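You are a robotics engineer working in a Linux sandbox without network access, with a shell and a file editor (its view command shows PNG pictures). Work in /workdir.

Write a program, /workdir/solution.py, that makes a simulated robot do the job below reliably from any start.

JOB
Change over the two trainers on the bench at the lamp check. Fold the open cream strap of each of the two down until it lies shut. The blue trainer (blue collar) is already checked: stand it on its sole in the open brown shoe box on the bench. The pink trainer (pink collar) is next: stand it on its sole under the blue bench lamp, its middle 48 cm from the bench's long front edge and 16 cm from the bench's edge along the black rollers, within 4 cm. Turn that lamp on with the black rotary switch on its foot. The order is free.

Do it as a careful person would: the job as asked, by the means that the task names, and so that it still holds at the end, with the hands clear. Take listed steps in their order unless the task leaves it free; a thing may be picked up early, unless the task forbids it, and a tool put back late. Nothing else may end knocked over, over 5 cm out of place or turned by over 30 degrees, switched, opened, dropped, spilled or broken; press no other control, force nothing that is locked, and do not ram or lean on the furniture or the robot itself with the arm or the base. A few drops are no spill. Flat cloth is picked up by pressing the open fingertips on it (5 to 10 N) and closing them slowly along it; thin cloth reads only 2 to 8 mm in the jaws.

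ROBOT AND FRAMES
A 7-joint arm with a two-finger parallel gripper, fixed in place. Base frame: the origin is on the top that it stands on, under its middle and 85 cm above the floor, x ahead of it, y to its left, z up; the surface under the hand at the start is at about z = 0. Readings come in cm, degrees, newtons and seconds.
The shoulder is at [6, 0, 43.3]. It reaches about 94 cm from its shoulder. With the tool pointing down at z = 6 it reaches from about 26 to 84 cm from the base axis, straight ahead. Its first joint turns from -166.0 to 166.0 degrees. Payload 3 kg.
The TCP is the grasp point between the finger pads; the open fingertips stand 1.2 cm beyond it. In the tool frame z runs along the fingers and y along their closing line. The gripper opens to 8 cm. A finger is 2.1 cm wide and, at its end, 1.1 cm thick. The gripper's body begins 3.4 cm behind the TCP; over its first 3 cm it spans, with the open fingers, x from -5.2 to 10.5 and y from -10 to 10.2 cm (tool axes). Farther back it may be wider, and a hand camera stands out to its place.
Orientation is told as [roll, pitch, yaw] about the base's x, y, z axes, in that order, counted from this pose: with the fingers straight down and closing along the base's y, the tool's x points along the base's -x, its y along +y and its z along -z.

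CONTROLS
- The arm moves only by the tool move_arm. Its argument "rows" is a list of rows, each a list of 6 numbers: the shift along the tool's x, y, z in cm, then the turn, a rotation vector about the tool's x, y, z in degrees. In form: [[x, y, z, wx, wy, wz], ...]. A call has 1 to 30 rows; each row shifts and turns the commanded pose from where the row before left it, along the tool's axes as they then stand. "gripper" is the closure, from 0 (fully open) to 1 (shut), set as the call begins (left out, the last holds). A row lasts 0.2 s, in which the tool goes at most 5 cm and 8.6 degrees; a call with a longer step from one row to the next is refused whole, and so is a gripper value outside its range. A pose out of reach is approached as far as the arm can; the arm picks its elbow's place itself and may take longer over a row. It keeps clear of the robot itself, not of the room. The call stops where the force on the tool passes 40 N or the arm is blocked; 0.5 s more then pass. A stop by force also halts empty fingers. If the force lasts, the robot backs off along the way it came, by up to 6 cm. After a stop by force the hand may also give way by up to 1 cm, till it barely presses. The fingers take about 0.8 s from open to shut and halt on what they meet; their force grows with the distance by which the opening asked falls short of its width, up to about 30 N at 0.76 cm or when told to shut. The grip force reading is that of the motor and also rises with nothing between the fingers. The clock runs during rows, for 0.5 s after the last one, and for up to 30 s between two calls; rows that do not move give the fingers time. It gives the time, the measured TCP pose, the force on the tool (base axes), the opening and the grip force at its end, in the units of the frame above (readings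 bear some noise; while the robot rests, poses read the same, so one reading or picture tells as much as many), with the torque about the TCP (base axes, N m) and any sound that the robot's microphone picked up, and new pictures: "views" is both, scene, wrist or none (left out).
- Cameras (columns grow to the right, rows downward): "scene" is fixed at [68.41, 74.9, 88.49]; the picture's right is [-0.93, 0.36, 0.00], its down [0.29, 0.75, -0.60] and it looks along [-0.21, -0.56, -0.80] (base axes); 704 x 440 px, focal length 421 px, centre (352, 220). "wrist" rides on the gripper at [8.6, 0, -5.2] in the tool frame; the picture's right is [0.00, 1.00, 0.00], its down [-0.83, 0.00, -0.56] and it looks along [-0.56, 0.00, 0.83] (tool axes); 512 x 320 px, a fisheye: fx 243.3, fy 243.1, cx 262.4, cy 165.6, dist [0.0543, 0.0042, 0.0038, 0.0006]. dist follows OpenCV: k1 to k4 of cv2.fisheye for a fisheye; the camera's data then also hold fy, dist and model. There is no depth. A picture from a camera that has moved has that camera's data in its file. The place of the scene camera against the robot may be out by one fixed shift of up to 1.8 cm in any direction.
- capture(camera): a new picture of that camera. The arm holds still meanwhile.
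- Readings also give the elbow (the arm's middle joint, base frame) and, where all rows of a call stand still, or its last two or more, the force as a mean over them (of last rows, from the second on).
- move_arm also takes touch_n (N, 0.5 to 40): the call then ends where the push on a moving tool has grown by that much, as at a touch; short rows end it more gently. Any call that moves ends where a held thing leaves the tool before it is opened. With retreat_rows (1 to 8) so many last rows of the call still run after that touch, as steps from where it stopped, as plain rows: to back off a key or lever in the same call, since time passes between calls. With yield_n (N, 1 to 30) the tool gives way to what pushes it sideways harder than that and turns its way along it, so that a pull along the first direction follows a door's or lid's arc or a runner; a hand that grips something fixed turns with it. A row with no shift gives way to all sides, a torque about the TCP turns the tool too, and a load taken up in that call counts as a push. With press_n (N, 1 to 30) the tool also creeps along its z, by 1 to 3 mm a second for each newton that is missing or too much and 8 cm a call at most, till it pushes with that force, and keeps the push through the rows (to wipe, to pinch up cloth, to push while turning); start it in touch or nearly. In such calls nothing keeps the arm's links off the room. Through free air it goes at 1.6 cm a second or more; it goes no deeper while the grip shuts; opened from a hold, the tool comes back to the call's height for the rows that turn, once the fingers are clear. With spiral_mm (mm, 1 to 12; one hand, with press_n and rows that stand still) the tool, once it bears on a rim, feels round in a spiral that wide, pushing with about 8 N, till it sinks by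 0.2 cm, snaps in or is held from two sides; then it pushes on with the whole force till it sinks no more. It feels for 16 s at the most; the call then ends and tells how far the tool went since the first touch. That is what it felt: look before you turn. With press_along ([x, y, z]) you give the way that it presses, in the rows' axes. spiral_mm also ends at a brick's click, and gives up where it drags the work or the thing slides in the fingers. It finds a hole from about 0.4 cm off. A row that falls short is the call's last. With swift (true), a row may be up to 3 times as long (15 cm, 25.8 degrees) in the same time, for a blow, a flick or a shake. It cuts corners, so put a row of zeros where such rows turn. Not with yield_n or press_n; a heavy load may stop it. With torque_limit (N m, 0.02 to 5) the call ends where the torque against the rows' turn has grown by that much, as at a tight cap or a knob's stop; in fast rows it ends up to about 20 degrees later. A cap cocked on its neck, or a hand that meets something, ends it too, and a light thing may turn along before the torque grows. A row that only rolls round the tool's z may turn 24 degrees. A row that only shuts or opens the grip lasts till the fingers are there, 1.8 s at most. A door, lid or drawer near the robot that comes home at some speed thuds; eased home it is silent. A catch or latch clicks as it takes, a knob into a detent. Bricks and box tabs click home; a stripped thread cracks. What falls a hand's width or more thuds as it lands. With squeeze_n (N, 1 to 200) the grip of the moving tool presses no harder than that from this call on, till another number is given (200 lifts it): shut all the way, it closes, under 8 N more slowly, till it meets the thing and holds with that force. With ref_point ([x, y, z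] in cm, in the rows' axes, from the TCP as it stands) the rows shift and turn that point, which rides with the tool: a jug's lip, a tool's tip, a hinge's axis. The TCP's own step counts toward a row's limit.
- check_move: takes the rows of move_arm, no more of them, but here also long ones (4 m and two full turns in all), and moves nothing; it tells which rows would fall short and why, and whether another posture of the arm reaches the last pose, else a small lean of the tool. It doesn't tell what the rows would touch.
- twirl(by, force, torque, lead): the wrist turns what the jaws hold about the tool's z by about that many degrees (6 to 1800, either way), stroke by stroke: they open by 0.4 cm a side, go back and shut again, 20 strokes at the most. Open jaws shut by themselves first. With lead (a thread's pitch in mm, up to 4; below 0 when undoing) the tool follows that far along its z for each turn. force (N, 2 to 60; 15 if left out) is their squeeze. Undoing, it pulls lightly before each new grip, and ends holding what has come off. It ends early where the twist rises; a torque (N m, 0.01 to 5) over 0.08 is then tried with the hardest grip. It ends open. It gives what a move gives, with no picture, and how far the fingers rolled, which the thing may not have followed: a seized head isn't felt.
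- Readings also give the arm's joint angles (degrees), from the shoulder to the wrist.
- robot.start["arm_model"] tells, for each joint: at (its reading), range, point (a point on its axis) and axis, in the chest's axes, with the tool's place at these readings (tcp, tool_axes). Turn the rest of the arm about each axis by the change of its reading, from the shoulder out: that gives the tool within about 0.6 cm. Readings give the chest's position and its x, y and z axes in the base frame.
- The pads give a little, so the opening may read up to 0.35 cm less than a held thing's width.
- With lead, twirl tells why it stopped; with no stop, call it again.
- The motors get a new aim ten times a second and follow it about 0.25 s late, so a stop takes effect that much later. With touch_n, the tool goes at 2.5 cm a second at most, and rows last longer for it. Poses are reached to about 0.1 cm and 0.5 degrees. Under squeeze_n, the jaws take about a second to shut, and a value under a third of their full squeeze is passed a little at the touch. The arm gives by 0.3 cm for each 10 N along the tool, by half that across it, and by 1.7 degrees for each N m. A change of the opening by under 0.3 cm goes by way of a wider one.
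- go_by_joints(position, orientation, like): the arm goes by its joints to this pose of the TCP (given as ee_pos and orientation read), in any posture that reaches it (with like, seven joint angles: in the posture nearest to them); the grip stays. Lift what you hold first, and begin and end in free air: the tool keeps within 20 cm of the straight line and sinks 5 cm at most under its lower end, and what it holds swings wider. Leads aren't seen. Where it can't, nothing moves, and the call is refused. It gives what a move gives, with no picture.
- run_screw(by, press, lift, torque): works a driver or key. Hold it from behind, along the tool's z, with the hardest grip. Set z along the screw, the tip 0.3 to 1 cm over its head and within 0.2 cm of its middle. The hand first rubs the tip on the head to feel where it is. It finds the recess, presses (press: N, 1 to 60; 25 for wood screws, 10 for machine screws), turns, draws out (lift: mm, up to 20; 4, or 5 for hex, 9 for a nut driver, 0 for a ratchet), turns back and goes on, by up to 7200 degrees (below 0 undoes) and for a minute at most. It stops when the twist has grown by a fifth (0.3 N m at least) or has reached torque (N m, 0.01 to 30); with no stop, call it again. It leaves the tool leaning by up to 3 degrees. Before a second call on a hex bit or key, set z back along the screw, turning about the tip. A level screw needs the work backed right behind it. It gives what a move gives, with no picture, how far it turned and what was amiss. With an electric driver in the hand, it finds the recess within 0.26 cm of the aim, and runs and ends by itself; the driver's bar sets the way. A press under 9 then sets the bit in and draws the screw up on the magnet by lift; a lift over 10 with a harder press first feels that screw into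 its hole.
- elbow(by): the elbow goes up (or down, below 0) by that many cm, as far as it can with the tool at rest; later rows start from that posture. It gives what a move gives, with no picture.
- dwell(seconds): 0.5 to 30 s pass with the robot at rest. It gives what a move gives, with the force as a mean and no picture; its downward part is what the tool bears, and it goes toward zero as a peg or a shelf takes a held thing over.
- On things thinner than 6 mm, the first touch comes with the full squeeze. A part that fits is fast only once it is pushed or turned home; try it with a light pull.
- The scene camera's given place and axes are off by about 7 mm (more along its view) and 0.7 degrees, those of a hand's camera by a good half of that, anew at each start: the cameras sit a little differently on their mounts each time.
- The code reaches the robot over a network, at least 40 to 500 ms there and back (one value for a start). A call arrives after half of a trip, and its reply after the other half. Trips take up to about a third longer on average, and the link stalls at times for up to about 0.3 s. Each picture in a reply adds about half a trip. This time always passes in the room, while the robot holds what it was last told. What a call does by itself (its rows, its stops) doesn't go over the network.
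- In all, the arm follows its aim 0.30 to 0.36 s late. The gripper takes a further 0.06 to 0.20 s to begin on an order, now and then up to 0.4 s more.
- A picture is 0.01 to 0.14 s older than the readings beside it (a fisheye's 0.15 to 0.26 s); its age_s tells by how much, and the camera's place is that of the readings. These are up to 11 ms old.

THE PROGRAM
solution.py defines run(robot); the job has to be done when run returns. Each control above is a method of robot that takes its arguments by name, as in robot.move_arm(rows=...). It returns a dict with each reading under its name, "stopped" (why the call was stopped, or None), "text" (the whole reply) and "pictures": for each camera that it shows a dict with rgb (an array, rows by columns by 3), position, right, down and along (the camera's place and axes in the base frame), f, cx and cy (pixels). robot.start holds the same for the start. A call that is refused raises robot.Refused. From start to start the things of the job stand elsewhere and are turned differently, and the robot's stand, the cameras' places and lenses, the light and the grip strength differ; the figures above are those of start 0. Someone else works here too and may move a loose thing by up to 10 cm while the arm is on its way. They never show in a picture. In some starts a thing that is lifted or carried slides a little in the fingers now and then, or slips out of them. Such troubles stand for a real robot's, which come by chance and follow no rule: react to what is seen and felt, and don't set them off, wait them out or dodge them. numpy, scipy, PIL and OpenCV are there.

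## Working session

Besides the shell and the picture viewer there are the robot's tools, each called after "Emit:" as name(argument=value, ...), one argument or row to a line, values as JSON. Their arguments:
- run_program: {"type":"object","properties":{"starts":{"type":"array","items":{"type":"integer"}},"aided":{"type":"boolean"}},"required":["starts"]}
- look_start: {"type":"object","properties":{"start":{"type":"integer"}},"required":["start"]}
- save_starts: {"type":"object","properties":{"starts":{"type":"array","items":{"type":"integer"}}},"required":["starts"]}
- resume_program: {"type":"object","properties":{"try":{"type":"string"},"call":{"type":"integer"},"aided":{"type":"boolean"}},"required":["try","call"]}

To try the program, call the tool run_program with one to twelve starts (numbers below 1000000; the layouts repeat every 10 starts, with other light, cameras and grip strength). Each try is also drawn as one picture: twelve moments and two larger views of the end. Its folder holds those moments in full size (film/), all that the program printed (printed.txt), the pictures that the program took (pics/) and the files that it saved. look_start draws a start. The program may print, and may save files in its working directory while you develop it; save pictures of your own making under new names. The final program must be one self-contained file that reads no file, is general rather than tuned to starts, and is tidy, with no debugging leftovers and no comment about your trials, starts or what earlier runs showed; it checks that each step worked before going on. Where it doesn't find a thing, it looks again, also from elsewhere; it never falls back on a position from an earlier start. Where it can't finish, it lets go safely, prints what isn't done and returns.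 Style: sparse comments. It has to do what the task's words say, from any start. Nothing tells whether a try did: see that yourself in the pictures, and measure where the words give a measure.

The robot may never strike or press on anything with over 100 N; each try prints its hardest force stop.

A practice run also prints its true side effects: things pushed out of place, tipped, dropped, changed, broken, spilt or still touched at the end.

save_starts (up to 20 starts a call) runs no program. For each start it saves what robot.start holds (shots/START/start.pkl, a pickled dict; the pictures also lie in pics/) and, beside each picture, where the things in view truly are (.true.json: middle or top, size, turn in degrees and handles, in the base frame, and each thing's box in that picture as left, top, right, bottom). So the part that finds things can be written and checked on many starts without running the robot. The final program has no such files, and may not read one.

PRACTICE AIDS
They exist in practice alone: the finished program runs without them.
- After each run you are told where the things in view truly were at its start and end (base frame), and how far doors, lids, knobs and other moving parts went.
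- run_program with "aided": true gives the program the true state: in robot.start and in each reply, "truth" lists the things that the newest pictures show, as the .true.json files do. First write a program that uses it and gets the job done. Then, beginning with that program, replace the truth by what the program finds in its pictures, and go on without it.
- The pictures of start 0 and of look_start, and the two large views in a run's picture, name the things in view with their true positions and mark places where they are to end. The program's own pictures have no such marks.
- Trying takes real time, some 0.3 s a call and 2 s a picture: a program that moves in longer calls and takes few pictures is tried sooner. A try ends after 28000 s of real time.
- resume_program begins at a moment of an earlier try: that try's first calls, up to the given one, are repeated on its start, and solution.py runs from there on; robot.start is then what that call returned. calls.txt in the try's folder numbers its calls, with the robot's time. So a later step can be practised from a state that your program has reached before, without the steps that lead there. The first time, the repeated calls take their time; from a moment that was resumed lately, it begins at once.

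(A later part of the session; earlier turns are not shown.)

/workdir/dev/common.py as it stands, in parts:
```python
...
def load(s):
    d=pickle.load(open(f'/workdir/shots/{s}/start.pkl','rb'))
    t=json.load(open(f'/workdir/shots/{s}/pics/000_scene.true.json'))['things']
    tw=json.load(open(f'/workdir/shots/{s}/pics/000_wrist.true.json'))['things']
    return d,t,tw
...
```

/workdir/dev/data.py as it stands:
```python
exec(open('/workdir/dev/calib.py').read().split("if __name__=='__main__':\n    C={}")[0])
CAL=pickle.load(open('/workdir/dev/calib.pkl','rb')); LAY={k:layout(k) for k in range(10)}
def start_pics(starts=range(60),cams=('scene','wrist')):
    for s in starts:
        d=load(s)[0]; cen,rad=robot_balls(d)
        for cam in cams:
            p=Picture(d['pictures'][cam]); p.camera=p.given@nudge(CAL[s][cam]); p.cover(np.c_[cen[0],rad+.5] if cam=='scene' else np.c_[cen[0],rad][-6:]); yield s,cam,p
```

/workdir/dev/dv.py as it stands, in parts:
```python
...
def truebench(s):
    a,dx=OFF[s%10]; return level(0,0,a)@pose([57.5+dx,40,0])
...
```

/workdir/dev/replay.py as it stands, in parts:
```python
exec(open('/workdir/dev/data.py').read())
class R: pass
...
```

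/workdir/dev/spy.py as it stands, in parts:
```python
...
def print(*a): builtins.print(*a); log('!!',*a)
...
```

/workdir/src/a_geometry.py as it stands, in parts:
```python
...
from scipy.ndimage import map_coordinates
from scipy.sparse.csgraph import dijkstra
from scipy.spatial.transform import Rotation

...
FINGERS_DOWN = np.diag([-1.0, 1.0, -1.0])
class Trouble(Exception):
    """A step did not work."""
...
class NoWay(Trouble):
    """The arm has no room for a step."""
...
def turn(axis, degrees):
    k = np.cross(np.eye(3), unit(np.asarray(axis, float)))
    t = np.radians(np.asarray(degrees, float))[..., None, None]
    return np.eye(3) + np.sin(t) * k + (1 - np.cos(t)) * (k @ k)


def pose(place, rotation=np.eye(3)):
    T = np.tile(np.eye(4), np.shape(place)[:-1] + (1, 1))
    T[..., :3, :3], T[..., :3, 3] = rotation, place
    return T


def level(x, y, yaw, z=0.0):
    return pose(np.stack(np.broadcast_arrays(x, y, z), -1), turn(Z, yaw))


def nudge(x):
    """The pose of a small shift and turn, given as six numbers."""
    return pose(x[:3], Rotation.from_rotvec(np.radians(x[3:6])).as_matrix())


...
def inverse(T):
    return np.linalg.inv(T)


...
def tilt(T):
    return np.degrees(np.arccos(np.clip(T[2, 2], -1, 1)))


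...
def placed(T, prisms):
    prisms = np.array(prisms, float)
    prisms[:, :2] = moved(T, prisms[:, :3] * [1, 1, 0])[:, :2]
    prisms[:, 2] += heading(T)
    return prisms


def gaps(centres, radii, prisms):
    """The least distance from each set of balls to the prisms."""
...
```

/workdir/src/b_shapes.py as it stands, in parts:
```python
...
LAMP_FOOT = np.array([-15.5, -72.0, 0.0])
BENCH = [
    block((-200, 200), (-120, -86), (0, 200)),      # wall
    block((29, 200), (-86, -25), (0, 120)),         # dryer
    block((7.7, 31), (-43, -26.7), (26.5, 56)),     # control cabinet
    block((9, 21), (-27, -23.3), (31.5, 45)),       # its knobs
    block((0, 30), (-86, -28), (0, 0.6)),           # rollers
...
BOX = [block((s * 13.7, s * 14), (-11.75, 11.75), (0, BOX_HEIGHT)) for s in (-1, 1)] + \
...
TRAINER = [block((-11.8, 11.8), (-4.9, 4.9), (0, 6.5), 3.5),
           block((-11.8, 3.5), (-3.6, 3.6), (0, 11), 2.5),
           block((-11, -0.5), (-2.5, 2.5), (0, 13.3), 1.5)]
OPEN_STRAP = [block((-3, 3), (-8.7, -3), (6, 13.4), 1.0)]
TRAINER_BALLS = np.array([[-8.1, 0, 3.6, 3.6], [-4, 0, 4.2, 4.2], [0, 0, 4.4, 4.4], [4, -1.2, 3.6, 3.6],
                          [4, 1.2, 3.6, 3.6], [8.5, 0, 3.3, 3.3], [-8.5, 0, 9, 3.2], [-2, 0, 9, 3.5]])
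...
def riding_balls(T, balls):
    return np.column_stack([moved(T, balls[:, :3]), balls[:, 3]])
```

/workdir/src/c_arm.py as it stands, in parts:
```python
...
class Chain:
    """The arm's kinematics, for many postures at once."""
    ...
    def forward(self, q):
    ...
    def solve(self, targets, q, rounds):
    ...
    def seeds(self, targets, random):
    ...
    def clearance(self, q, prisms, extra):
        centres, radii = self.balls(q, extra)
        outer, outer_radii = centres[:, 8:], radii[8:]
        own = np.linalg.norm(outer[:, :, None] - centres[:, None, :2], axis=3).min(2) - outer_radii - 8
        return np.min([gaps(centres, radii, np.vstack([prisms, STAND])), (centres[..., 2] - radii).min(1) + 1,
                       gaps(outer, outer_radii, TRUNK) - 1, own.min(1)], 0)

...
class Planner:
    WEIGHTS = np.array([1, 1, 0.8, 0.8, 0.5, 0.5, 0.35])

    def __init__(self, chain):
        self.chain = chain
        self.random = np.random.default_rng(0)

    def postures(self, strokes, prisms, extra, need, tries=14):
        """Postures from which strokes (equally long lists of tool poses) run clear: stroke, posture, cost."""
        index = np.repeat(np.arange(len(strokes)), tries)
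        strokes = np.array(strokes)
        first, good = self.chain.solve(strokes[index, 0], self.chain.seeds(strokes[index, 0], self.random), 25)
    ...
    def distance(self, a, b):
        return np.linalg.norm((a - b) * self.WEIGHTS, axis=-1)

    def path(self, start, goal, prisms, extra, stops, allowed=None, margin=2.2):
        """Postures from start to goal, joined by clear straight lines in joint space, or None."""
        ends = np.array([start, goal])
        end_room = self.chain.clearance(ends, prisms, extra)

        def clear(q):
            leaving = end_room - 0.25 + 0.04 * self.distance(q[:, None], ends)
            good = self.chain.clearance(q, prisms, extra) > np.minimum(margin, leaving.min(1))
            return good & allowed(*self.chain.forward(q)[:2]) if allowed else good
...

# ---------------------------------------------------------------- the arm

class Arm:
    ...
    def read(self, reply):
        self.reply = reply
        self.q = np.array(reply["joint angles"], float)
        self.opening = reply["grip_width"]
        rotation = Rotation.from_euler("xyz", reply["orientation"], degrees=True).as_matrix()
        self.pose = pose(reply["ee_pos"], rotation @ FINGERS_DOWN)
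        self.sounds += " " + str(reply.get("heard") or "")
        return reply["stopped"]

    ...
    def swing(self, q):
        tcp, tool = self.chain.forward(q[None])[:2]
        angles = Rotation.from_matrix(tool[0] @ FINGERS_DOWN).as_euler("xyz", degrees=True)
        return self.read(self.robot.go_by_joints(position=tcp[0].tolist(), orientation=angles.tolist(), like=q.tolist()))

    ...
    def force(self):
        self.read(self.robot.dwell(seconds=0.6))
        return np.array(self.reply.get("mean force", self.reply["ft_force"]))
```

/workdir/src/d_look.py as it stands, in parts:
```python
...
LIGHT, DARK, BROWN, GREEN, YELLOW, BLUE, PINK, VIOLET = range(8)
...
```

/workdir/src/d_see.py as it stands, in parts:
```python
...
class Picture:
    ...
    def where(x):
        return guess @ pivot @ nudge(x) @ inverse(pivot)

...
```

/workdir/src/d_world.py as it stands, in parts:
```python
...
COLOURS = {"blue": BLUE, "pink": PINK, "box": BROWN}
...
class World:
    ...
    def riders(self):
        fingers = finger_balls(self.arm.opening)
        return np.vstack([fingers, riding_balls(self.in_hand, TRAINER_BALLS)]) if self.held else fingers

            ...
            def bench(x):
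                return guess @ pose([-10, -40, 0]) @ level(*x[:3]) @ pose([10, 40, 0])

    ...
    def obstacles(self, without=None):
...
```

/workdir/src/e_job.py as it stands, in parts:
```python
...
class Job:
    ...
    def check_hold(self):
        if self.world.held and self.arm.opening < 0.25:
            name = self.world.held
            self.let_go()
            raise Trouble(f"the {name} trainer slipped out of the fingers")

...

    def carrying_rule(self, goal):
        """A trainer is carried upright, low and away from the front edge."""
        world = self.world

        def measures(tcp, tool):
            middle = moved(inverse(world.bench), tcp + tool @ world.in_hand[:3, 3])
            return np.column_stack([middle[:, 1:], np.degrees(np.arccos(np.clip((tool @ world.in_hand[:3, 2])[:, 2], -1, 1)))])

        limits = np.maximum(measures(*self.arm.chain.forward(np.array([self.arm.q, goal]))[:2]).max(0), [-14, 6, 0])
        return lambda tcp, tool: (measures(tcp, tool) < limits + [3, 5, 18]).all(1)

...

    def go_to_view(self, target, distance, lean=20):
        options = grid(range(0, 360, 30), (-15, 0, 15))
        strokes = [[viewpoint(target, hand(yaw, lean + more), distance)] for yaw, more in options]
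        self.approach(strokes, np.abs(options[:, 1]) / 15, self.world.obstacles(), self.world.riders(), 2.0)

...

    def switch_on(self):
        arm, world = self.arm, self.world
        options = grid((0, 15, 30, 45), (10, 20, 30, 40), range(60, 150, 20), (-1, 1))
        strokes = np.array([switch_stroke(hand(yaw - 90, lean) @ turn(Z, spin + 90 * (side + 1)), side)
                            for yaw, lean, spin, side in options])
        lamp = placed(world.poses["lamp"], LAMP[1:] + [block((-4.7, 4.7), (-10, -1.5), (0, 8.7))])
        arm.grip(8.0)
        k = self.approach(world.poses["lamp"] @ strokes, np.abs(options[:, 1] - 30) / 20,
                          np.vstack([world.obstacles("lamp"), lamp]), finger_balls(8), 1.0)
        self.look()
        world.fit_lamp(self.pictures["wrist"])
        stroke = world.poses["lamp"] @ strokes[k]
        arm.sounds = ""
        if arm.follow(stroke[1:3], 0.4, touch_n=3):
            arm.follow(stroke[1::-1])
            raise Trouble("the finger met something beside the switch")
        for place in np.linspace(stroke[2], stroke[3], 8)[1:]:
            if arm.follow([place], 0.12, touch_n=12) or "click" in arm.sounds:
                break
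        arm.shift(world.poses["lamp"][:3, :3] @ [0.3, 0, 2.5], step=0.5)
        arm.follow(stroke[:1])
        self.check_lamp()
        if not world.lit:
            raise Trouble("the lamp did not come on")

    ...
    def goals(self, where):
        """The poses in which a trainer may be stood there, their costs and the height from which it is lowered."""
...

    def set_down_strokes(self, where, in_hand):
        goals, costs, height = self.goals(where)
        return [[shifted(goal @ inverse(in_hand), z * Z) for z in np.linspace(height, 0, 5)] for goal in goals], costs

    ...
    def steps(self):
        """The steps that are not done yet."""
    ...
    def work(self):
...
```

View /workdir/runs/018_start9/film.png

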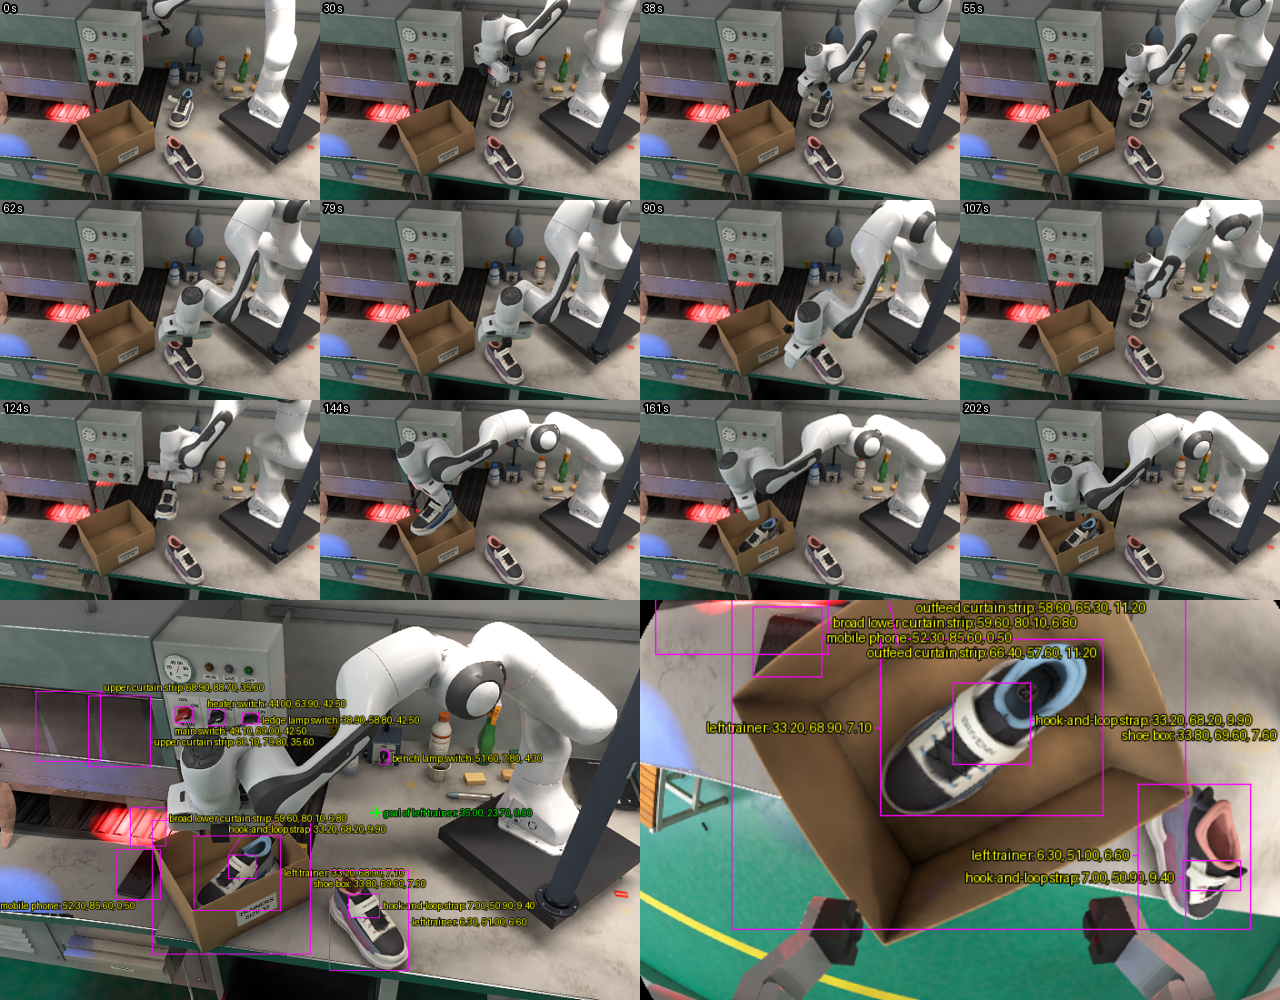

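```bash
cd /workdir; python - <<'E'
s=open('src/a_geometry.py').read()
s=s.replace("    return pose(np.stack(np.broadcast_arrays(x, y, z), -1), turn(Z, yaw))","    return pose(np.stack(np.broadcast_arrays(x, y, z, yaw)[:3], -1), turn(Z, yaw))")
s=s.replace("from scipy.sparse.csgraph","from scipy.sparse import csr_matrix\nfrom scipy.sparse.csgraph")
s=s.replace("from scipy.spatial.transform","from scipy.spatial.distance import cdist\nfrom scipy.spatial.transform")
open('src/a_geometry.py','w').write(s)
s=open('src/c_arm.py').read()
a=s.index('    def path('); b=s.index('# ---------------------------------------------------------------- the arm')
s=s[:a]+'''    def waypoints(self, ends, stops):
        """Postures in the open, near the ends of a route and between them."""
        chain, random, n = self.chain, self.random, len(stops)
        own = ends[np.where(random.random(n) < 0.4, 0, random.integers(1, len(ends), n))]
        between = ends[0] + random.random((n, 1)) * (ends[random.integers(1, len(ends), n)] - ends[0])
        shaken = np.vstack([own, between]) + random.normal(0, 1, (2 * n, 7)) * random.uniform(3, 22, (2 * n, 1))
        tcp, tool = chain.forward(own)[:2]
        beside = pose(tcp + random.normal([0, 0, 0.6], 1, (n, 3)) * random.uniform(2, 12, (n, 1)),
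                      turn(Z, random.normal(0, 15, n)) @ tool)
        solved, found = chain.solve(np.vstack([stops, stops, beside]),
                                    np.vstack([chain.seeds(stops, random), between, own]), 20)
        return np.vstack([solved[found], np.clip(shaken, chain.low, chain.high)])

    def route(self, start, goals, costs, prisms, extra, stops, allowed=None):
        """The goal that is best to go to, and the corners of a clear way there in joint space; or None."""
        ends = np.vstack([start, goals])
        end_room = self.chain.clearance(ends, prisms, extra)

        def spare(q):
            leaving = (end_room - 0.25 + 0.04 * self.distance(q[:, None], ends)).min(1)
            room = self.chain.clearance(q, prisms, extra) - np.minimum(self.MARGIN, leaving)
            return np.where(allowed(q), room, -1) if allowed else room

        def line_clear(a, b):
            return spare(np.linspace(a, b, int(self.distance(a, b) / 1.5) + 3)[1:-1]).min() > 0

        if self.distance(start, goals[0]) < 45 and line_clear(start, goals[0]):
            return 0, [goals[0]]
        nodes = self.waypoints(ends, stops)
        nodes = np.vstack([ends, nodes[spare(nodes) > 0]])
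        lengths = cdist(nodes * self.WEIGHTS, nodes * self.WEIGHTS)
        ranks = lengths.argsort(1).argsort(1)
        linked = (ranks < 7) | (self.random.random(ranks.shape) * ranks < 2.5)
        linked[:len(ends)] |= ranks[:len(ends)] < 80
        linked[0, :len(ends)] = True
        i, j = np.nonzero(np.triu(linked | linked.T, 1))
        room = np.full(len(i), np.inf)
        for share in (0.5, 0.2, 0.8):
            k = np.flatnonzero(room > 0)
            room[k] = np.minimum(room[k], spare(nodes[i[k]] + share * (nodes[j[k]] - nodes[i[k]])))
        weights = np.zeros_like(lengths)
        weights[i, j] = (room > 0) * (lengths[i, j] + 15) * (1 + 0.25 * np.clip(3 - room, 0, 3))
        checked = set()
        for _ in range(150):
            total, before = dijkstra(csr_matrix(weights), directed=False, indices=0, return_predecessors=True)
            way = [1 + np.argmin(costs + 0.015 * total[1:len(ends)])]
            if np.isinf(total[way[0]]):
                break
            while way[0]:
                way.insert(0, before[way[0]])
            for a, b in set(zip(way, way[1:])) - checked:
                if line_clear(nodes[a], nodes[b]):
                    checked.add((a, b))
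                else:
                    weights[a, b] = weights[b, a] = 0
            if checked.issuperset(zip(way, way[1:])):
                return way[-1] - 1, list(nodes[way[1:]])
        return None


'''+s[b:]
s=s.replace("    WEIGHTS = np.array([1, 1, 0.8, 0.8, 0.5, 0.5, 0.35])\n","    WEIGHTS = np.array([1, 1, 0.8, 0.8, 0.5, 0.5, 0.35])\n    MARGIN = 2.2\n")
open('src/c_arm.py','w').write(s)
s=open('src/e_job.py').read()
a=s.index('    def carrying_rule('); b=s.index('    def go_to_view(')
s=s[:a]+'''    def carrying_rule(self, goals):
        """A trainer is carried upright, low and away from the front edge."""
        def measures(q):
            T = inverse(self.world.bench) @ pose(*self.arm.chain.forward(q)[:2]) @ self.world.in_hand
            return np.column_stack([T[:, 1:3, 3], tilt(T)])

        limits = np.vstack([measures(np.vstack([self.arm.q, goals])), [-14, 8, 0]]).max(0) + [3, 5, 18]
        return lambda q: (measures(q) < limits).all(1)

    def stops(self, number):
        """Tool poses in the open space over the bench."""
        world, random = self.world, self.planner.random
        frames = world.bench @ level(*random.uniform([-34, -52, 0, 2], [14, -8, 360, 22], (number, 4)).T)
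        if world.held:
            return frames @ inverse(world.in_hand)
        leans = turn(X, random.normal(0, 18, number)) @ turn(Y, random.normal(0, 18, number))
        return frames @ pose(np.tile(16 * Z, (number, 1)), leans @ FINGERS_DOWN)

    def travel(self, corners):
        """Follows a route; tells whether the arm took all of it."""
        for corner in corners:
            for q in np.linspace(self.arm.q, corner, int(np.abs(corner - self.arm.q).max() / 45) + 2)[1:]:
                try:
                    stopped = self.arm.swing(q)
                except self.robot.Refused:
                    return False
                self.check_hold()
                if stopped:
                    raise Trouble("the arm was stopped on its way")
        return True

    def approach(self, strokes, costs, prisms, extra, need):
        """Goes to the start of the best stroke that runs clear and tells which one it is."""
        arm, world, planner = self.arm, self.world, self.planner
        for effort in (1, 2, 4):
            index, q, cost = planner.postures(strokes, prisms, extra, need, 14 * effort)
            if not len(index):
                continue
            cost += np.asarray(costs)[index] + 50 * (arm.chain.clearance(q, world.obstacles(), world.riders()) < 0.3)
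            best = planner.varied(q, cost + 0.015 * planner.distance(q, arm.q), 5 * effort)
            found = planner.route(arm.q, q[best], cost[best], world.obstacles(), world.riders(), self.stops(130 * effort),
                                  self.carrying_rule(q[best]) if world.held else None)
            if found and self.travel(found[1]):
                return index[best[found[0]]]
        raise NoWay("the arm found no clear way")

'''+s[b:]
open('src/e_job.py','w').write(s)
s=open('src/c_arm.py').read()
s=s.replace('''    def waypoints(''','''    def varied(self, q, cost, number):
        """The cheapest postures that differ from each other."""
        chosen = []
        for k in np.argsort(cost):
            if len(chosen) < number and cost[k] < cost.min() + number and (self.distance(q[chosen], q[k]) > 20).all():
                chosen.append(k)
        return chosen

    def waypoints(''')
open('src/c_arm.py','w').write(s)
s=open('src/a_geometry.py').read()
s=s.replace("np.clip(T[2, 2], -1, 1)","np.clip(T[..., 2, 2], -1, 1)")
open('src/a_geometry.py','w').write(s)
E
cat > dev/mock.py <<'E'
exec(open('/workdir/dev/data.py').read())
exec(compile(open('/workdir/src/e_job.py').read(),'e_job','exec'))
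import time
class Mock:
    class Refused(Exception): pass
    def __init__(s,start):
        s.start=start; s.ch=Chain(start); s.q=np.array(start['joint angles'],float); s.w=8; s.n=0; s.swings=0; s.least=9; s.notes=[]
        s.start=dict(start,**s.reply())
    def reply(s,stopped=None):
        t,R=s.ch.forward(s.q[None])[:2]; s.T=pose(t[0],R[0])
        return {'joint angles':s.q,'grip_width':s.w,'ee_pos':t[0],'orientation':Rotation.from_matrix(R[0]@FINGERS_DOWN).as_euler('xyz',degrees=True),'stopped':stopped,'heard':'click' if s.n else '','ft_force':[0,0,0]}
    def go_by_joints(s,position,orientation,like): s.q=np.array(like); s.swings+=1; return s.reply()
    def dwell(s,seconds): return s.reply()
    def move_arm(s,rows,gripper=None,**k):
        s.n+=1; T=s.T
        if gripper is not None: s.w=max(8*(1-gripper),s.width if gripper==1 and len(rows)==1 else 0)
        for r in rows:
            T=T@nudge(np.array(r,float)); s.q=s.ch.solve(T[None],s.q[None],4)[0][0]
            w=s.job.world
            if w.held and k.get('touch_n') and (T@w.in_hand)[2,3]<0: return s.reply('touch')
        return s.reply()
def mock(s,blue,pink,box):
    r=Mock(load(s)[0]); j=Job(r); r.job=j; w=j.world; B=truebench(s); r.width=0
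    w.bench=B; w.poses=dict(lamp=B@pose(LAMP_FOOT),blue=blue,pink=pink,box=box)
    j.capture=lambda:{}; j.pictures={'wrist':None}; w.find_bench=lambda p:True; w.fit_hold=w.fit_lamp=lambda p:None
    def update(p): w.lost=set(); return {n:'wrist' for n in COLOURS}
    w.update=update; w.strap_likeness=lambda *a:1; w.glow=lambda p:1
    def timed(o,name):
        f=getattr(o,name)
        def g(*a):
            t=time.process_time(); n=r.swings
            if name=='pick': r.width=a[1].width; r.notes.append('G%.0f/%.0f,%.0f,%.0f'%(a[1].width,*(a[1].pose[:3,2]*10)[:2],a[1].pose[0,0]))
            try: return f(*a)
            finally: r.notes.append(f"{name[:4]}{'>'+a[0] if name=='set_down' else ''} {time.process_time()-t:.0f}s/{r.swings-n}")
        setattr(o,name,g)
    for n in('survey','fold','switch_on','pick','set_down'): timed(j,n)
    f=j.planner.route
    def route(*a):
        o=f(*a)
        if o is None: r.notes.append('NOROUTE')
        return o
    j.planner.route=route
    globals()['print']=lambda *a:r.notes.append('!!'+str(a[0]))
    t=time.process_time()
    try: j.work()
    except Trouble as e: r.notes.append('FAIL '+str(e))
    del globals()['print']
    print(s,'OK' if not j.steps() else 'UNDONE',f'{time.process_time()-t:.0f}s/{r.swings}',' '.join(r.notes),flush=True)
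    return j
if __name__=='__main__':
  for s in map(int,sys.argv[2:]):
    L={n:T for _,T,n in LAY[s%10]}
    if sys.argv[1]=='r':
        g=np.random.default_rng(s); B=truebench(s)
        while True:
            P=[g.uniform([-24,-56,0],[-6,-32,360]),g.uniform([-24,-22,0],[-8,-7,360]),g.uniform([12,-15,0],[19.5,-8,180])]; b,p,x=[B@level(*v) for v in P]
            ball=lambda T:(riding_balls(T,TRAINER_BALLS)[None,:,:3],TRAINER_BALLS[:,3])
            if gaps(*ball(b),np.vstack([placed(p,TRAINER+OPEN_STRAP),placed(x,BOX),placed(B,BENCH[4:])]))>1.5 and gaps(*ball(p),placed(x,BOX))>1.5: break
        print(*[v.round() for v in P],end=' '); mock(s%60,b,p,x)
    else: mock(s,L[BLUE],L[PINK],L[BROWN])
E
export OMP_NUM_THREADS=1; (timeout 560 python dev/mock.py l 9 1 2 3 4 > /tmp/a.txt 2>&1 & timeout 560 python dev/mock.py l 0 5 6 7 8 > /tmp/b.txt 2>&1; wait); cat /tmp/a.txt /tmp/b.txt
```

```text
9 OK 37s/54 surv 3s/3 fold 4s/2 fold 2s/1 G1/-3,0,1 pick 1s/6 set_>box 1s/13 swit 4s/10 G6/2,-0,1 pick 2s/4 set_>lamp 1s/3
1 OK 56s/57 surv 2s/2 fold 4s/4 fold 5s/2 G1/7,-0,1 pick 2s/5 NOROUTE NOROUTE NOROUTE set_>box 5s/0 set_>aside 1s/4 G2/-0,-3,-0 pick 2s/3 set_>box 1s/4 swit 4s/11 G2/0,5,0 pick 0s/1 set_>lamp 1s/5
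2 UNDONE 102s/37 surv 2s/3 fold 4s/0 !!the arm found no clear way fold 2s/1 G2/-0,-5,-0 pick 1s/3 set_>box 1s/6 NOROUTE swit 6s/11 G6/2,-0,1 pick 2s/3 set_>lamp 1s/3 fold 3s/0 !!the arm found no clear way fold 3s/0 !!the arm found no clear way fold 3s/0 !!the arm found no clear way fold 4s/0 !!the arm found no clear way fold 3s/0 !!the arm found no clear way fold 3s/0 !!the arm found no clear way fold 4s/0 !!the arm found no clear way fold 3s/0 !!the arm found no clear way fold 3s/0 !!the arm found no clear way fold 3s/0 !!the arm found no clear way fold 3s/0 !!the arm found no clear way fold 3s/0 !!the arm found no clear way fold 5s/0 !!the arm found no clear way fold 6s/0 !!the arm found no clear way fold 3s/0 !!the arm found no clear way fold 3s/0 !!the arm found no clear way fold 4s/0 !!the arm found no clear way fold 5s/0 !!the arm found no clear way fold 4s/0 !!the arm found no clear way
3 UNDONE 122s/45 surv 2s/3 fold 4s/0 !!the arm found no clear way fold 2s/1 G6/3,-0,1 pick 1s/7 set_>box 1s/11 NOROUTE swit 7s/12 G6/2,-0,1 pick 2s/3 set_>lamp 1s/3 fold 5s/0 !!the arm found no clear way fold 5s/0 !!the arm found no clear way fold 5s/0 !!the arm found no clear way fold 4s/0 !!the arm found no clear way fold 5s/0 !!the arm found no clear way fold 4s/0 !!the arm found no clear way fold 4s/0 !!the arm found no clear way fold 5s/0 !!the arm found no clear way fold 5s/0 !!the arm found no clear way fold 5s/0 !!the arm found no clear way fold 4s/0 !!the arm found no clear way fold 4s/0 !!the arm found no clear way fold 4s/0 !!the arm found no clear way fold 4s/0 !!the arm found no clear way fold 4s/0 !!the arm found no clear way fold 4s/0 !!the arm found no clear way fold 6s/0 !!the arm found no clear way fold 5s/0 !!the arm found no clear way fold 5s/0 !!the arm found no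 clear way
4 UNDONE 139s/40 surv 0s/1 NOROUTE NOROUTE NOROUTE fold 12s/0 !!the arm found no clear way fold 1s/2 G6/2,-0,1 pick 1s/4 set_>box 1s/6 NOROUTE swit 11s/13 G6/3,-0,1 pick 2s/5 set_>lamp 1s/4 fold 5s/0 !!the arm found no clear way fold 4s/0 !!the arm found no clear way fold 4s/0 !!the arm found no clear way fold 5s/0 !!the arm found no clear way fold 5s/0 !!the arm found no clear way fold 5s/0 !!the arm found no clear way fold 6s/0 !!the arm found no clear way fold 6s/0 !!the arm found no clear way fold 6s/0 !!the arm found no clear way fold 4s/0 !!the arm found no clear way fold 4s/0 !!the arm found no clear way fold 5s/0 !!the arm found no clear way fold 5s/0 !!the arm found no clear way fold 5s/0 !!the arm found no clear way fold 5s/0 !!the arm found no clear way fold 4s/0 !!the arm found no clear way fold 5s/0 !!the arm found no clear way fold 5s/0 !!the arm found no clear way fold 5s/0 !!the arm found no clear way
0 OK 34s/43 surv 2s/4 fold 3s/2 fold 2s/1 G6/0,0,1 pick 1s/4 set_>box 1s/5 swit 4s/8 G6/2,-0,1 pick 2s/2 set_>lamp 1s/3
5 OK 40s/36 surv 0s/1 fold 3s/1 fold 3s/1 G6/2,-0,1 pick 2s/3 set_>box 1s/5 swit 5s/9 G6/2,-0,1 pick 2s/2 set_>lamp 1s/1
6 OK 38s/42 surv 0s/1 fold 4s/2 fold 3s/2 G6/0,0,1 pick 2s/3 set_>box 1s/7 NOROUTE swit 8s/11 G6/2,-0,1 pick 2s/2 set_>lamp 0s/2
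7 OK 28s/46 surv 0s/1 fold 3s/3 fold 3s/2 G2/0,3,0 pick 1s/4 set_>box 1s/8 swit 3s/11 G6/2,-0,1 pick 1s/2 set_>lamp 1s/3
8 OK 28s/39 surv 2s/2 fold 2s/1 fold 3s/3 G6/0,0,1 pick 1s/4 set_>box 1s/6 swit 3s/9 G2/0,5,0 pick 2s/1 set_>lamp 1s/3
```

```bash
cd /workdir; ls; wc -l src/*; cat src/a_geometry.py src/b_shapes.py
```

```text
dev
pics
runs
shots
solution.py
src
start0
viz
  125 src/a_geometry.py
   64 src/b_shapes.py
  223 src/c_arm.py
  114 src/d_look.py
  160 src/d_see.py
  175 src/d_world.py
  385 src/e_job.py
 1246 total
"""Changes over two trainers at the lamp check. Lengths are in cm, angles in degrees."""
from collections import Counter, namedtuple

import cv2
import numpy as np
from scipy.interpolate import CubicSpline
from scipy.ndimage import map_coordinates
from scipy.sparse import csr_matrix
from scipy.sparse.csgraph import dijkstra
from scipy.spatial.distance import cdist
from scipy.spatial.transform import Rotation

X, Y, Z = np.eye(3)
FINGERS_DOWN = np.diag([-1.0, 1.0, -1.0])


class Trouble(Exception):
    """A step did not work."""


class Moved(Trouble):
    """A thing is no longer where a step expected it."""


class NoWay(Trouble):
    """The arm has no room for a step."""


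# ---------------------------------------------------------------- geometry

def unit(v):
    return v / np.linalg.norm(v, axis=-1, keepdims=True)


def wrap(angle):
    return (angle + 180) % 360 - 180


def turn(axis, degrees):
    k = np.cross(np.eye(3), unit(np.asarray(axis, float)))
    t = np.radians(np.asarray(degrees, float))[..., None, None]
    return np.eye(3) + np.sin(t) * k + (1 - np.cos(t)) * (k @ k)


def pose(place, rotation=np.eye(3)):
    T = np.tile(np.eye(4), np.shape(place)[:-1] + (1, 1))
    T[..., :3, :3], T[..., :3, 3] = rotation, place
    return T


def level(x, y, yaw, z=0.0):
    return pose(np.stack(np.broadcast_arrays(x, y, z, yaw)[:3], -1), turn(Z, yaw))


def nudge(x):
    """The pose of a small shift and turn, given as six numbers."""
    return pose(x[:3], Rotation.from_rotvec(np.radians(x[3:6])).as_matrix())


def shifted(T, by):
    return pose(T[:3, 3] + by, T[:3, :3])


def moved(T, points):
    return np.asarray(points, float) @ T[:3, :3].T + T[:3, 3]


def inverse(T):
    return np.linalg.inv(T)


def heading(T):
    return np.degrees(np.arctan2(T[1, 0], T[0, 0]))


def tilt(T):
    return np.degrees(np.arccos(np.clip(T[..., 2, 2], -1, 1)))


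def apart(A, B, reach=8.0):
    """How far a thing of that half length has moved between two poses."""
    angle = np.arccos(np.clip(((A[..., :3, :3] * B[:3, :3]).sum((-1, -2)) - 1) / 2, -1, 1))
    return np.linalg.norm(A[..., :3, 3] - B[:3, 3], axis=-1) + reach * angle


def hand(yaw, lean=0.0, roll=0.0):
    """Tool axes: fingers down, camera toward yaw, the wrist leaning away from the camera."""
    return turn(Z, yaw + 180) @ turn(Y, lean) @ turn(X, roll) @ FINGERS_DOWN


def grid(*ranges):
    return np.stack(np.meshgrid(*ranges, indexing="ij"), -1).reshape(-1, len(ranges)).astype(float)


def block(x, y, z, rounding=0.0):
    """An upright prism from its spans: middle x, y, heading, half sizes, rounding, bottom, top."""
    return [np.mean(x), np.mean(y), 0, np.ptp(x) / 2 - rounding, np.ptp(y) / 2 - rounding, rounding, *z]


def column(x, y, radius, z):
    return [x, y, 0, 0, 0, radius, *z]


def placed(T, prisms):
    prisms = np.array(prisms, float)
    prisms[:, :2] = moved(T, prisms[:, :3] * [1, 1, 0])[:, :2]
    prisms[:, 2] += heading(T)
    return prisms


def gaps(centres, radii, prisms):
    """The least distance from each set of balls to the prisms."""
    least = np.full(len(centres), np.inf)
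    x, y, z = np.moveaxis(centres.astype(np.float32), -1, 0).copy()
    for cx, cy, yaw, hx, hy, rounding, low, high in np.asarray(prisms).tolist():
        c, s = float(np.cos(np.radians(yaw))), float(np.sin(np.radians(yaw)))
        u = np.abs(c * (x - cx) + s * (y - cy)) - hx
        v = np.abs(c * (y - cy) - s * (x - cx)) - hy
        side = np.hypot(np.maximum(u, 0), np.maximum(v, 0)) + np.minimum(np.maximum(u, v), 0) - rounding
        over = np.maximum(low - z, z - high)
        d = np.hypot(np.maximum(side, 0), np.maximum(over, 0)) + np.minimum(np.maximum(side, over), 0)
        least = np.minimum(least, (d - radii).min(1))
    return least


# ---------------------------------------------------------------- shapes of the things

# Bench frame: the origin is the corner of the front edge and the edge along the rollers,
# x points across the rollers and y out over the front edge.
PINK_GOAL = np.array([-16.0, -48.0, 0.0])
LAMP_FOOT = np.array([-15.5, -72.0, 0.0])
BENCH = [
    block((-200, 200), (-120, -86), (0, 200)),      # wall
    block((29, 200), (-86, -25), (0, 120)),         # dryer
    block((7.7, 31), (-43, -26.7), (26.5, 56)),     # control cabinet
    block((9, 21), (-27, -23.3), (31.5, 45)),       # its knobs
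    block((0, 30), (-86, -28), (0, 0.6)),           # rollers
    block((0.4, 3.8), (-29.3, -27.5), (0, 5.3)),    # roller stop
    column(-5, -68, 3.1, (0, 15.3)),                # water bottle
    column(-5, -78, 4.5, (0, 9)),                   # tin
    column(-32.5, -69, 3.6, (0, 5.2)),              # cup
    block((-62, -29), (-86, -73), (0, 22)),         # bottles
    block((-62, -35), (-73, -57), (0, 3)),          # small tools
]
# Lamp frame: the origin is on the bench under the switch plate.
LAMP = [
    block((-4.7, 4.7), (-10, 0), (0, 8.7)),
    column(0, -5, 0.9, (0, 43)),
    block((-0.7, 0.7), (-5, 8), (41, 46)),
    block((-0.7, 0.7), (8, 22), (43, 48)),
    column(0, 22, 4.3, (38.7, 43)),
    column(0, 22, 3.4, (43, 47.5)),
]
KNOB = np.array([0.0, 0.0, 4.3])

BOX_HALF = np.array([14.0, 11.75, 7.5])
BOX_HEIGHT, BOX_FLOOR = 15.0, 0.4
BOX = [block((s * 13.7, s * 14), (-11.75, 11.75), (0, BOX_HEIGHT)) for s in (-1, 1)] + \
      [block((-14, 14), (s * 11.45, s * 11.75), (0, BOX_HEIGHT)) for s in (-1, 1)]

# Trainer frame: the origin is under its middle, x points to the toe.
TRAINER = [block((-11.8, 11.8), (-4.9, 4.9), (0, 6.5), 3.5),
           block((-11.8, 3.5), (-3.6, 3.6), (0, 11), 2.5),
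           block((-11, -0.5), (-2.5, 2.5), (0, 13.3), 1.5)]
OPEN_STRAP = [block((-3, 3), (-8.7, -3), (6, 13.4), 1.0)]
TRAINER_BALLS = np.array([[-8.1, 0, 3.6, 3.6], [-4, 0, 4.2, 4.2], [0, 0, 4.4, 4.4], [4, -1.2, 3.6, 3.6],
                          [4, 1.2, 3.6, 3.6], [8.5, 0, 3.3, 3.3], [-8.5, 0, 9, 3.2], [-2, 0, 9, 3.5]])
HINGE = np.array([-2.1, -3.44, 7.6])
HINGE_AXIS = np.array([0.777, 0.0, -0.63])
STRAP_UP = np.cross(HINGE_AXIS, Y)
STRAP_RADIUS, STRAP_OPEN = 3.6, 110

STAND = [block((-22, 16.5), (-14, 24.5), (0, 10.5)), column(-17, 18, 4.5, (0, 200))]
TRUNK = [column(6, 0, 8, (0, 50)), block((-10, 14), (-10, 10), (0, 24), 6)]
HAND_BALLS = np.vstack([
    grid((-1, 1), np.linspace(-9, 9, 9), (-4.6, -6.7, -8.8), [1.2]),
    [[8.6, 0, -5.6, 2.3], [6, 0, -7.5, 2], [3.5, 0, -9, 2], [-3.4, 0, -5.4, 1.9], [-3.8, -3.8, -12.5, 3.4],
     [0, 0, -13.5, 4.7], [0, 0, -17, 4.7], [0, 0, -21, 4.9], [0, 0, -24.7, 5.1]]])


def finger_balls(opening):
    return np.array([[0, side * (opening / 2 + out), z, 1.0] for side in (-1, 1)
                     for out, z in ((0.2, 0.2), (0.6, -1.3), (1.6, -2.8))])


def riding_balls(T, balls):
    return np.column_stack([moved(T, balls[:, :3]), balls[:, 3]])
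```

```bash
cd /workdir; cat src/c_arm.py
```

```text
# ---------------------------------------------------------------- planning

class Chain:
    """The arm's kinematics, for many postures at once."""

    def __init__(self, start):
        model = start["arm_model"]
        chest, axes = np.array(start["chest position"]), np.array(start["chest axes"])
        self.at = np.array(model["at"])
        self.low, self.high = (np.array(model["range"]) + [5, -5]).T
        self.points = np.array(model["point"]) @ axes + chest
        self.axes = np.array(model["axis"]) @ axes
        self.tcp = np.array(model["tcp"]) @ axes + chest
        self.tool = (np.array(model["tool_axes"]) @ axes).T

    def forward(self, q):
        R, t = np.tile(np.eye(3), (len(q), 1, 1)), np.zeros((len(q), 3))
        points, axes = [], []
        for i in range(7):
            points.append(R @ self.points[i] + t)
            axes.append(R @ self.axes[i])
            R = R @ turn(self.axes[i], q[:, i] - self.at[i])
            t = points[-1] - R @ self.points[i]
        return R @ self.tcp + t, R @ self.tool, np.stack(points, 1), np.stack(axes, 1)

    def solve(self, targets, q, rounds):
        for _ in range(rounds):
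            tcp, tool, points, axes = self.forward(q)
            twist = Rotation.from_matrix(targets[:, :3, :3] @ tool.transpose(0, 2, 1)).as_rotvec()
            error = np.hstack([(targets[:, :3, 3] - tcp) / 30, twist])
            J = np.concatenate([np.cross(axes, tcp[:, None] - points) / 30, axes], 2)
            step = (J @ np.linalg.solve(J.transpose(0, 2, 1) @ J + 1e-3 * np.eye(6), error[..., None]))[..., 0]
            step /= np.maximum(1, 2 * np.abs(step).max(1, keepdims=True))
            q = np.clip(q + np.degrees(step), self.low, self.high)
        return q, np.linalg.norm(error, axis=1) < 4e-3

    def seeds(self, targets, random):
        n = len(targets)
        wrist = targets[:, :3, 3] - 20 * targets[:, :3, 2] - self.points[0]
        bearing = np.degrees(np.arctan2(wrist[:, 1], wrist[:, 0]))
        yaw = np.degrees(np.arctan2(-targets[:, 0, 1], targets[:, 1, 1]))
        swing = random.normal(0, 40, n)
        roll = np.where(random.random(n) < 0.35, random.uniform(-150, 150, n), random.normal(0, 25, n))
        last = wrap(bearing - yaw - roll + 45 + random.normal(0, 25, n)) - 45
        q = np.column_stack([bearing + swing, random.uniform(-35, 55, n), random.normal(-swing, 20),
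                             np.full(n, 125), roll, np.full(n, 45), last])
        return np.clip(q, self.low, self.high)

    def balls(self, q, extra):
        """Centres and radii of balls that cover the arm, the hand and the extra balls that ride on the tool."""
        tcp, tool, points, axes = self.forward(q)
        shoulder, upper, elbow, wrist = (points[:, i] for i in (1, 2, 3, 5))
        hinge, forearm, side = axes[:, 3], axes[:, 4], axes[:, 5]
        links = [(shoulder + k * (upper - shoulder), 6.8) for k in (0.3, 0.55, 0.8)]
        links += [(elbow + k * hinge, 6.6) for k in (-5, 5)]
        links += [(wrist - back * forearm + out * side, r) for back, out, r in (
            (33, 0, 6.3), (26, 0, 6), (20, 4, 5.5), (14, 7.5, 4.3), (7, 8.5, 4.6), (0, 7.5, 5.6), (0, 0, 5.6))]
        riders = np.vstack([HAND_BALLS, extra])
        centres = np.concatenate([np.stack([c for c, _ in links], 1),
                                  riders[:, :3] @ tool.transpose(0, 2, 1) + tcp[:, None]], 1)
        return centres, np.r_[[r for _, r in links], riders[:, 3]].astype(np.float32)

    def clearance(self, q, prisms, extra):
        centres, radii = self.balls(q, extra)
        outer, outer_radii = centres[:, 8:], radii[8:]
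        own = np.linalg.norm(outer[:, :, None] - centres[:, None, :2], axis=3).min(2) - outer_radii - 8
        return np.min([gaps(centres, radii, np.vstack([prisms, STAND])), (centres[..., 2] - radii).min(1) + 1,
                       gaps(outer, outer_radii, TRUNK) - 1, own.min(1)], 0)

    def strain(self, q):
        """A cost for postures near a joint's end, with a straight wrist or with the elbow far out."""
        near_end = np.maximum(0, 15 - np.minimum(q - self.low, self.high - q)).sum(1)
        return 0.12 * near_end + 0.08 * np.maximum(0, 15 - q[:, 5]) + 0.01 * np.abs(q[:, [2, 4]]).sum(1)


class Planner:
    WEIGHTS = np.array([1, 1, 0.8, 0.8, 0.5, 0.5, 0.35])
    MARGIN = 2.2

    def __init__(self, chain):
        self.chain = chain
        self.random = np.random.default_rng(0)

    def postures(self, strokes, prisms, extra, need, tries=14):
        """Postures from which strokes (equally long lists of tool poses) run clear: stroke, posture, cost."""
        index = np.repeat(np.arange(len(strokes)), tries)
        strokes = np.array(strokes)
        first, good = self.chain.solve(strokes[index, 0], self.chain.seeds(strokes[index, 0], self.random), 25)
        q, room, strain = first, np.full(len(index), np.inf), np.zeros(len(index))
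        for k in range(strokes.shape[1]):
            index, first, q, room, strain = (a[good] for a in (index, first, q, room, strain))
            if not len(index):
                return index, first, strain
            before = q
            q, good = self.chain.solve(strokes[index, k], q, 5)
            room = np.minimum(room, self.chain.clearance(q, prisms, extra))
            strain = np.maximum(strain, self.chain.strain(q))
            good &= (room > need) & (np.abs(q - before).max(1) < 30)
        cost = strain + 1.2 * np.maximum(0, need + 2.5 - room)
        return index[good], first[good], cost[good]

    def distance(self, a, b):
        return np.linalg.norm((a - b) * self.WEIGHTS, axis=-1)

    def varied(self, q, cost, number):
        """The cheapest postures that differ from each other."""
        chosen = []
        for k in np.argsort(cost):
            if len(chosen) < number and cost[k] < cost.min() + number and (self.distance(q[chosen], q[k]) > 20).all():
                chosen.append(k)
        return chosen

    def waypoints(self, ends, stops):
        """Postures in the open, near the ends of a route and between them."""
        chain, random, n = self.chain, self.random, len(stops)
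        own = ends[np.where(random.random(n) < 0.4, 0, random.integers(1, len(ends), n))]
        between = ends[0] + random.random((n, 1)) * (ends[random.integers(1, len(ends), n)] - ends[0])
        shaken = np.vstack([own, between]) + random.normal(0, 1, (2 * n, 7)) * random.uniform(3, 22, (2 * n, 1))
        tcp, tool = chain.forward(own)[:2]
        beside = pose(tcp + random.normal([0, 0, 0.6], 1, (n, 3)) * random.uniform(2, 12, (n, 1)),
                      turn(Z, random.normal(0, 15, n)) @ tool)
        solved, found = chain.solve(np.vstack([stops, stops, beside]),
                                    np.vstack([chain.seeds(stops, random), between, own]), 20)
        return np.vstack([solved[found], np.clip(shaken, chain.low, chain.high)])

    def route(self, start, goals, costs, prisms, extra, stops, allowed=None):
        """The goal that is best to go to, and the corners of a clear way there in joint space; or None."""
        ends = np.vstack([start, goals])
        end_room = self.chain.clearance(ends, prisms, extra)

        def spare(q):
            leaving = (end_room - 0.25 + 0.04 * self.distance(q[:, None], ends)).min(1)
            room = self.chain.clearance(q, prisms, extra) - np.minimum(self.MARGIN, leaving)
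            return np.where(allowed(q), room, -1) if allowed else room

        def line_clear(a, b):
            return spare(np.linspace(a, b, int(self.distance(a, b) / 1.5) + 3)[1:-1]).min() > 0

        if self.distance(start, goals[0]) < 45 and line_clear(start, goals[0]):
            return 0, [goals[0]]
        nodes = self.waypoints(ends, stops)
        nodes = np.vstack([ends, nodes[spare(nodes) > 0]])
        lengths = cdist(nodes * self.WEIGHTS, nodes * self.WEIGHTS)
        ranks = lengths.argsort(1).argsort(1)
        linked = (ranks < 7) | (self.random.random(ranks.shape) * ranks < 2.5)
        linked[:len(ends)] |= ranks[:len(ends)] < 80
        linked[0, :len(ends)] = True
        i, j = np.nonzero(np.triu(linked | linked.T, 1))
        room = np.full(len(i), np.inf)
        for share in (0.5, 0.2, 0.8):
            k = np.flatnonzero(room > 0)
            room[k] = np.minimum(room[k], spare(nodes[i[k]] + share * (nodes[j[k]] - nodes[i[k]])))
        weights = np.zeros_like(lengths)
        weights[i, j] = (room > 0) * (lengths[i, j] + 15) * (1 + 0.25 * np.clip(3 - room, 0, 3))
        checked = set()
        for _ in range(150):
            total, before = dijkstra(csr_matrix(weights), directed=False, indices=0, return_predecessors=True)
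            way = [1 + np.argmin(costs + 0.015 * total[1:len(ends)])]
            if np.isinf(total[way[0]]):
                break
            while way[0]:
                way.insert(0, before[way[0]])
            for a, b in set(zip(way, way[1:])) - checked:
                if line_clear(nodes[a], nodes[b]):
                    checked.add((a, b))
                else:
                    weights[a, b] = weights[b, a] = 0
            if checked.issuperset(zip(way, way[1:])):
                return way[-1] - 1, list(nodes[way[1:]])
        return None


# ---------------------------------------------------------------- the arm

class Arm:
    def __init__(self, robot):
        self.robot = robot
        self.chain = Chain(robot.start)
        self.sounds = ""
        self.read(robot.start)

    def read(self, reply):
        self.reply = reply
        self.q = np.array(reply["joint angles"], float)
        self.opening = reply["grip_width"]
        rotation = Rotation.from_euler("xyz", reply["orientation"], degrees=True).as_matrix()
        self.pose = pose(reply["ee_pos"], rotation @ FINGERS_DOWN)
        self.sounds += " " + str(reply.get("heard") or "")
        return reply["stopped"]

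    def follow(self, poses, step=2.0, **options):
        """Moves the tool along straight lines; tells why it stopped early, if it did."""
        rows, at = [], self.pose
        for target in poses:
            twist = Rotation.from_matrix(at[:3, :3].T @ target[:3, :3]).as_rotvec()
            shift = target[:3, 3] - at[:3, 3]
            n = int(max(np.linalg.norm(shift) / step, np.degrees(np.linalg.norm(twist)) / 4)) + 1
            for k in range(n):
                axes = at[:3, :3] @ Rotation.from_rotvec(twist * k / n).as_matrix()
                rows.append(np.r_[axes.T @ shift / n, np.degrees(twist) / n].tolist())
            at = target
        for i in range(0, len(rows), 30):
            stopped = self.read(self.robot.move_arm(rows=rows[i:i + 30], **options))
            if stopped:
                return stopped
        return None

    def shift(self, by, **options):
        return self.follow([shifted(self.pose, by)], **options)

    def swing(self, q):
        tcp, tool = self.chain.forward(q[None])[:2]
        angles = Rotation.from_matrix(tool[0] @ FINGERS_DOWN).as_euler("xyz", degrees=True)
        return self.read(self.robot.go_by_joints(position=tcp[0].tolist(), orientation=angles.tolist(), like=q.tolist()))

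    def grip(self, opening):
        self.read(self.robot.move_arm(rows=[[0] * 6], gripper=1 - opening / 8))

    def force(self):
        self.read(self.robot.dwell(seconds=0.6))
        return np.array(self.reply.get("mean force", self.reply["ft_force"]))
```

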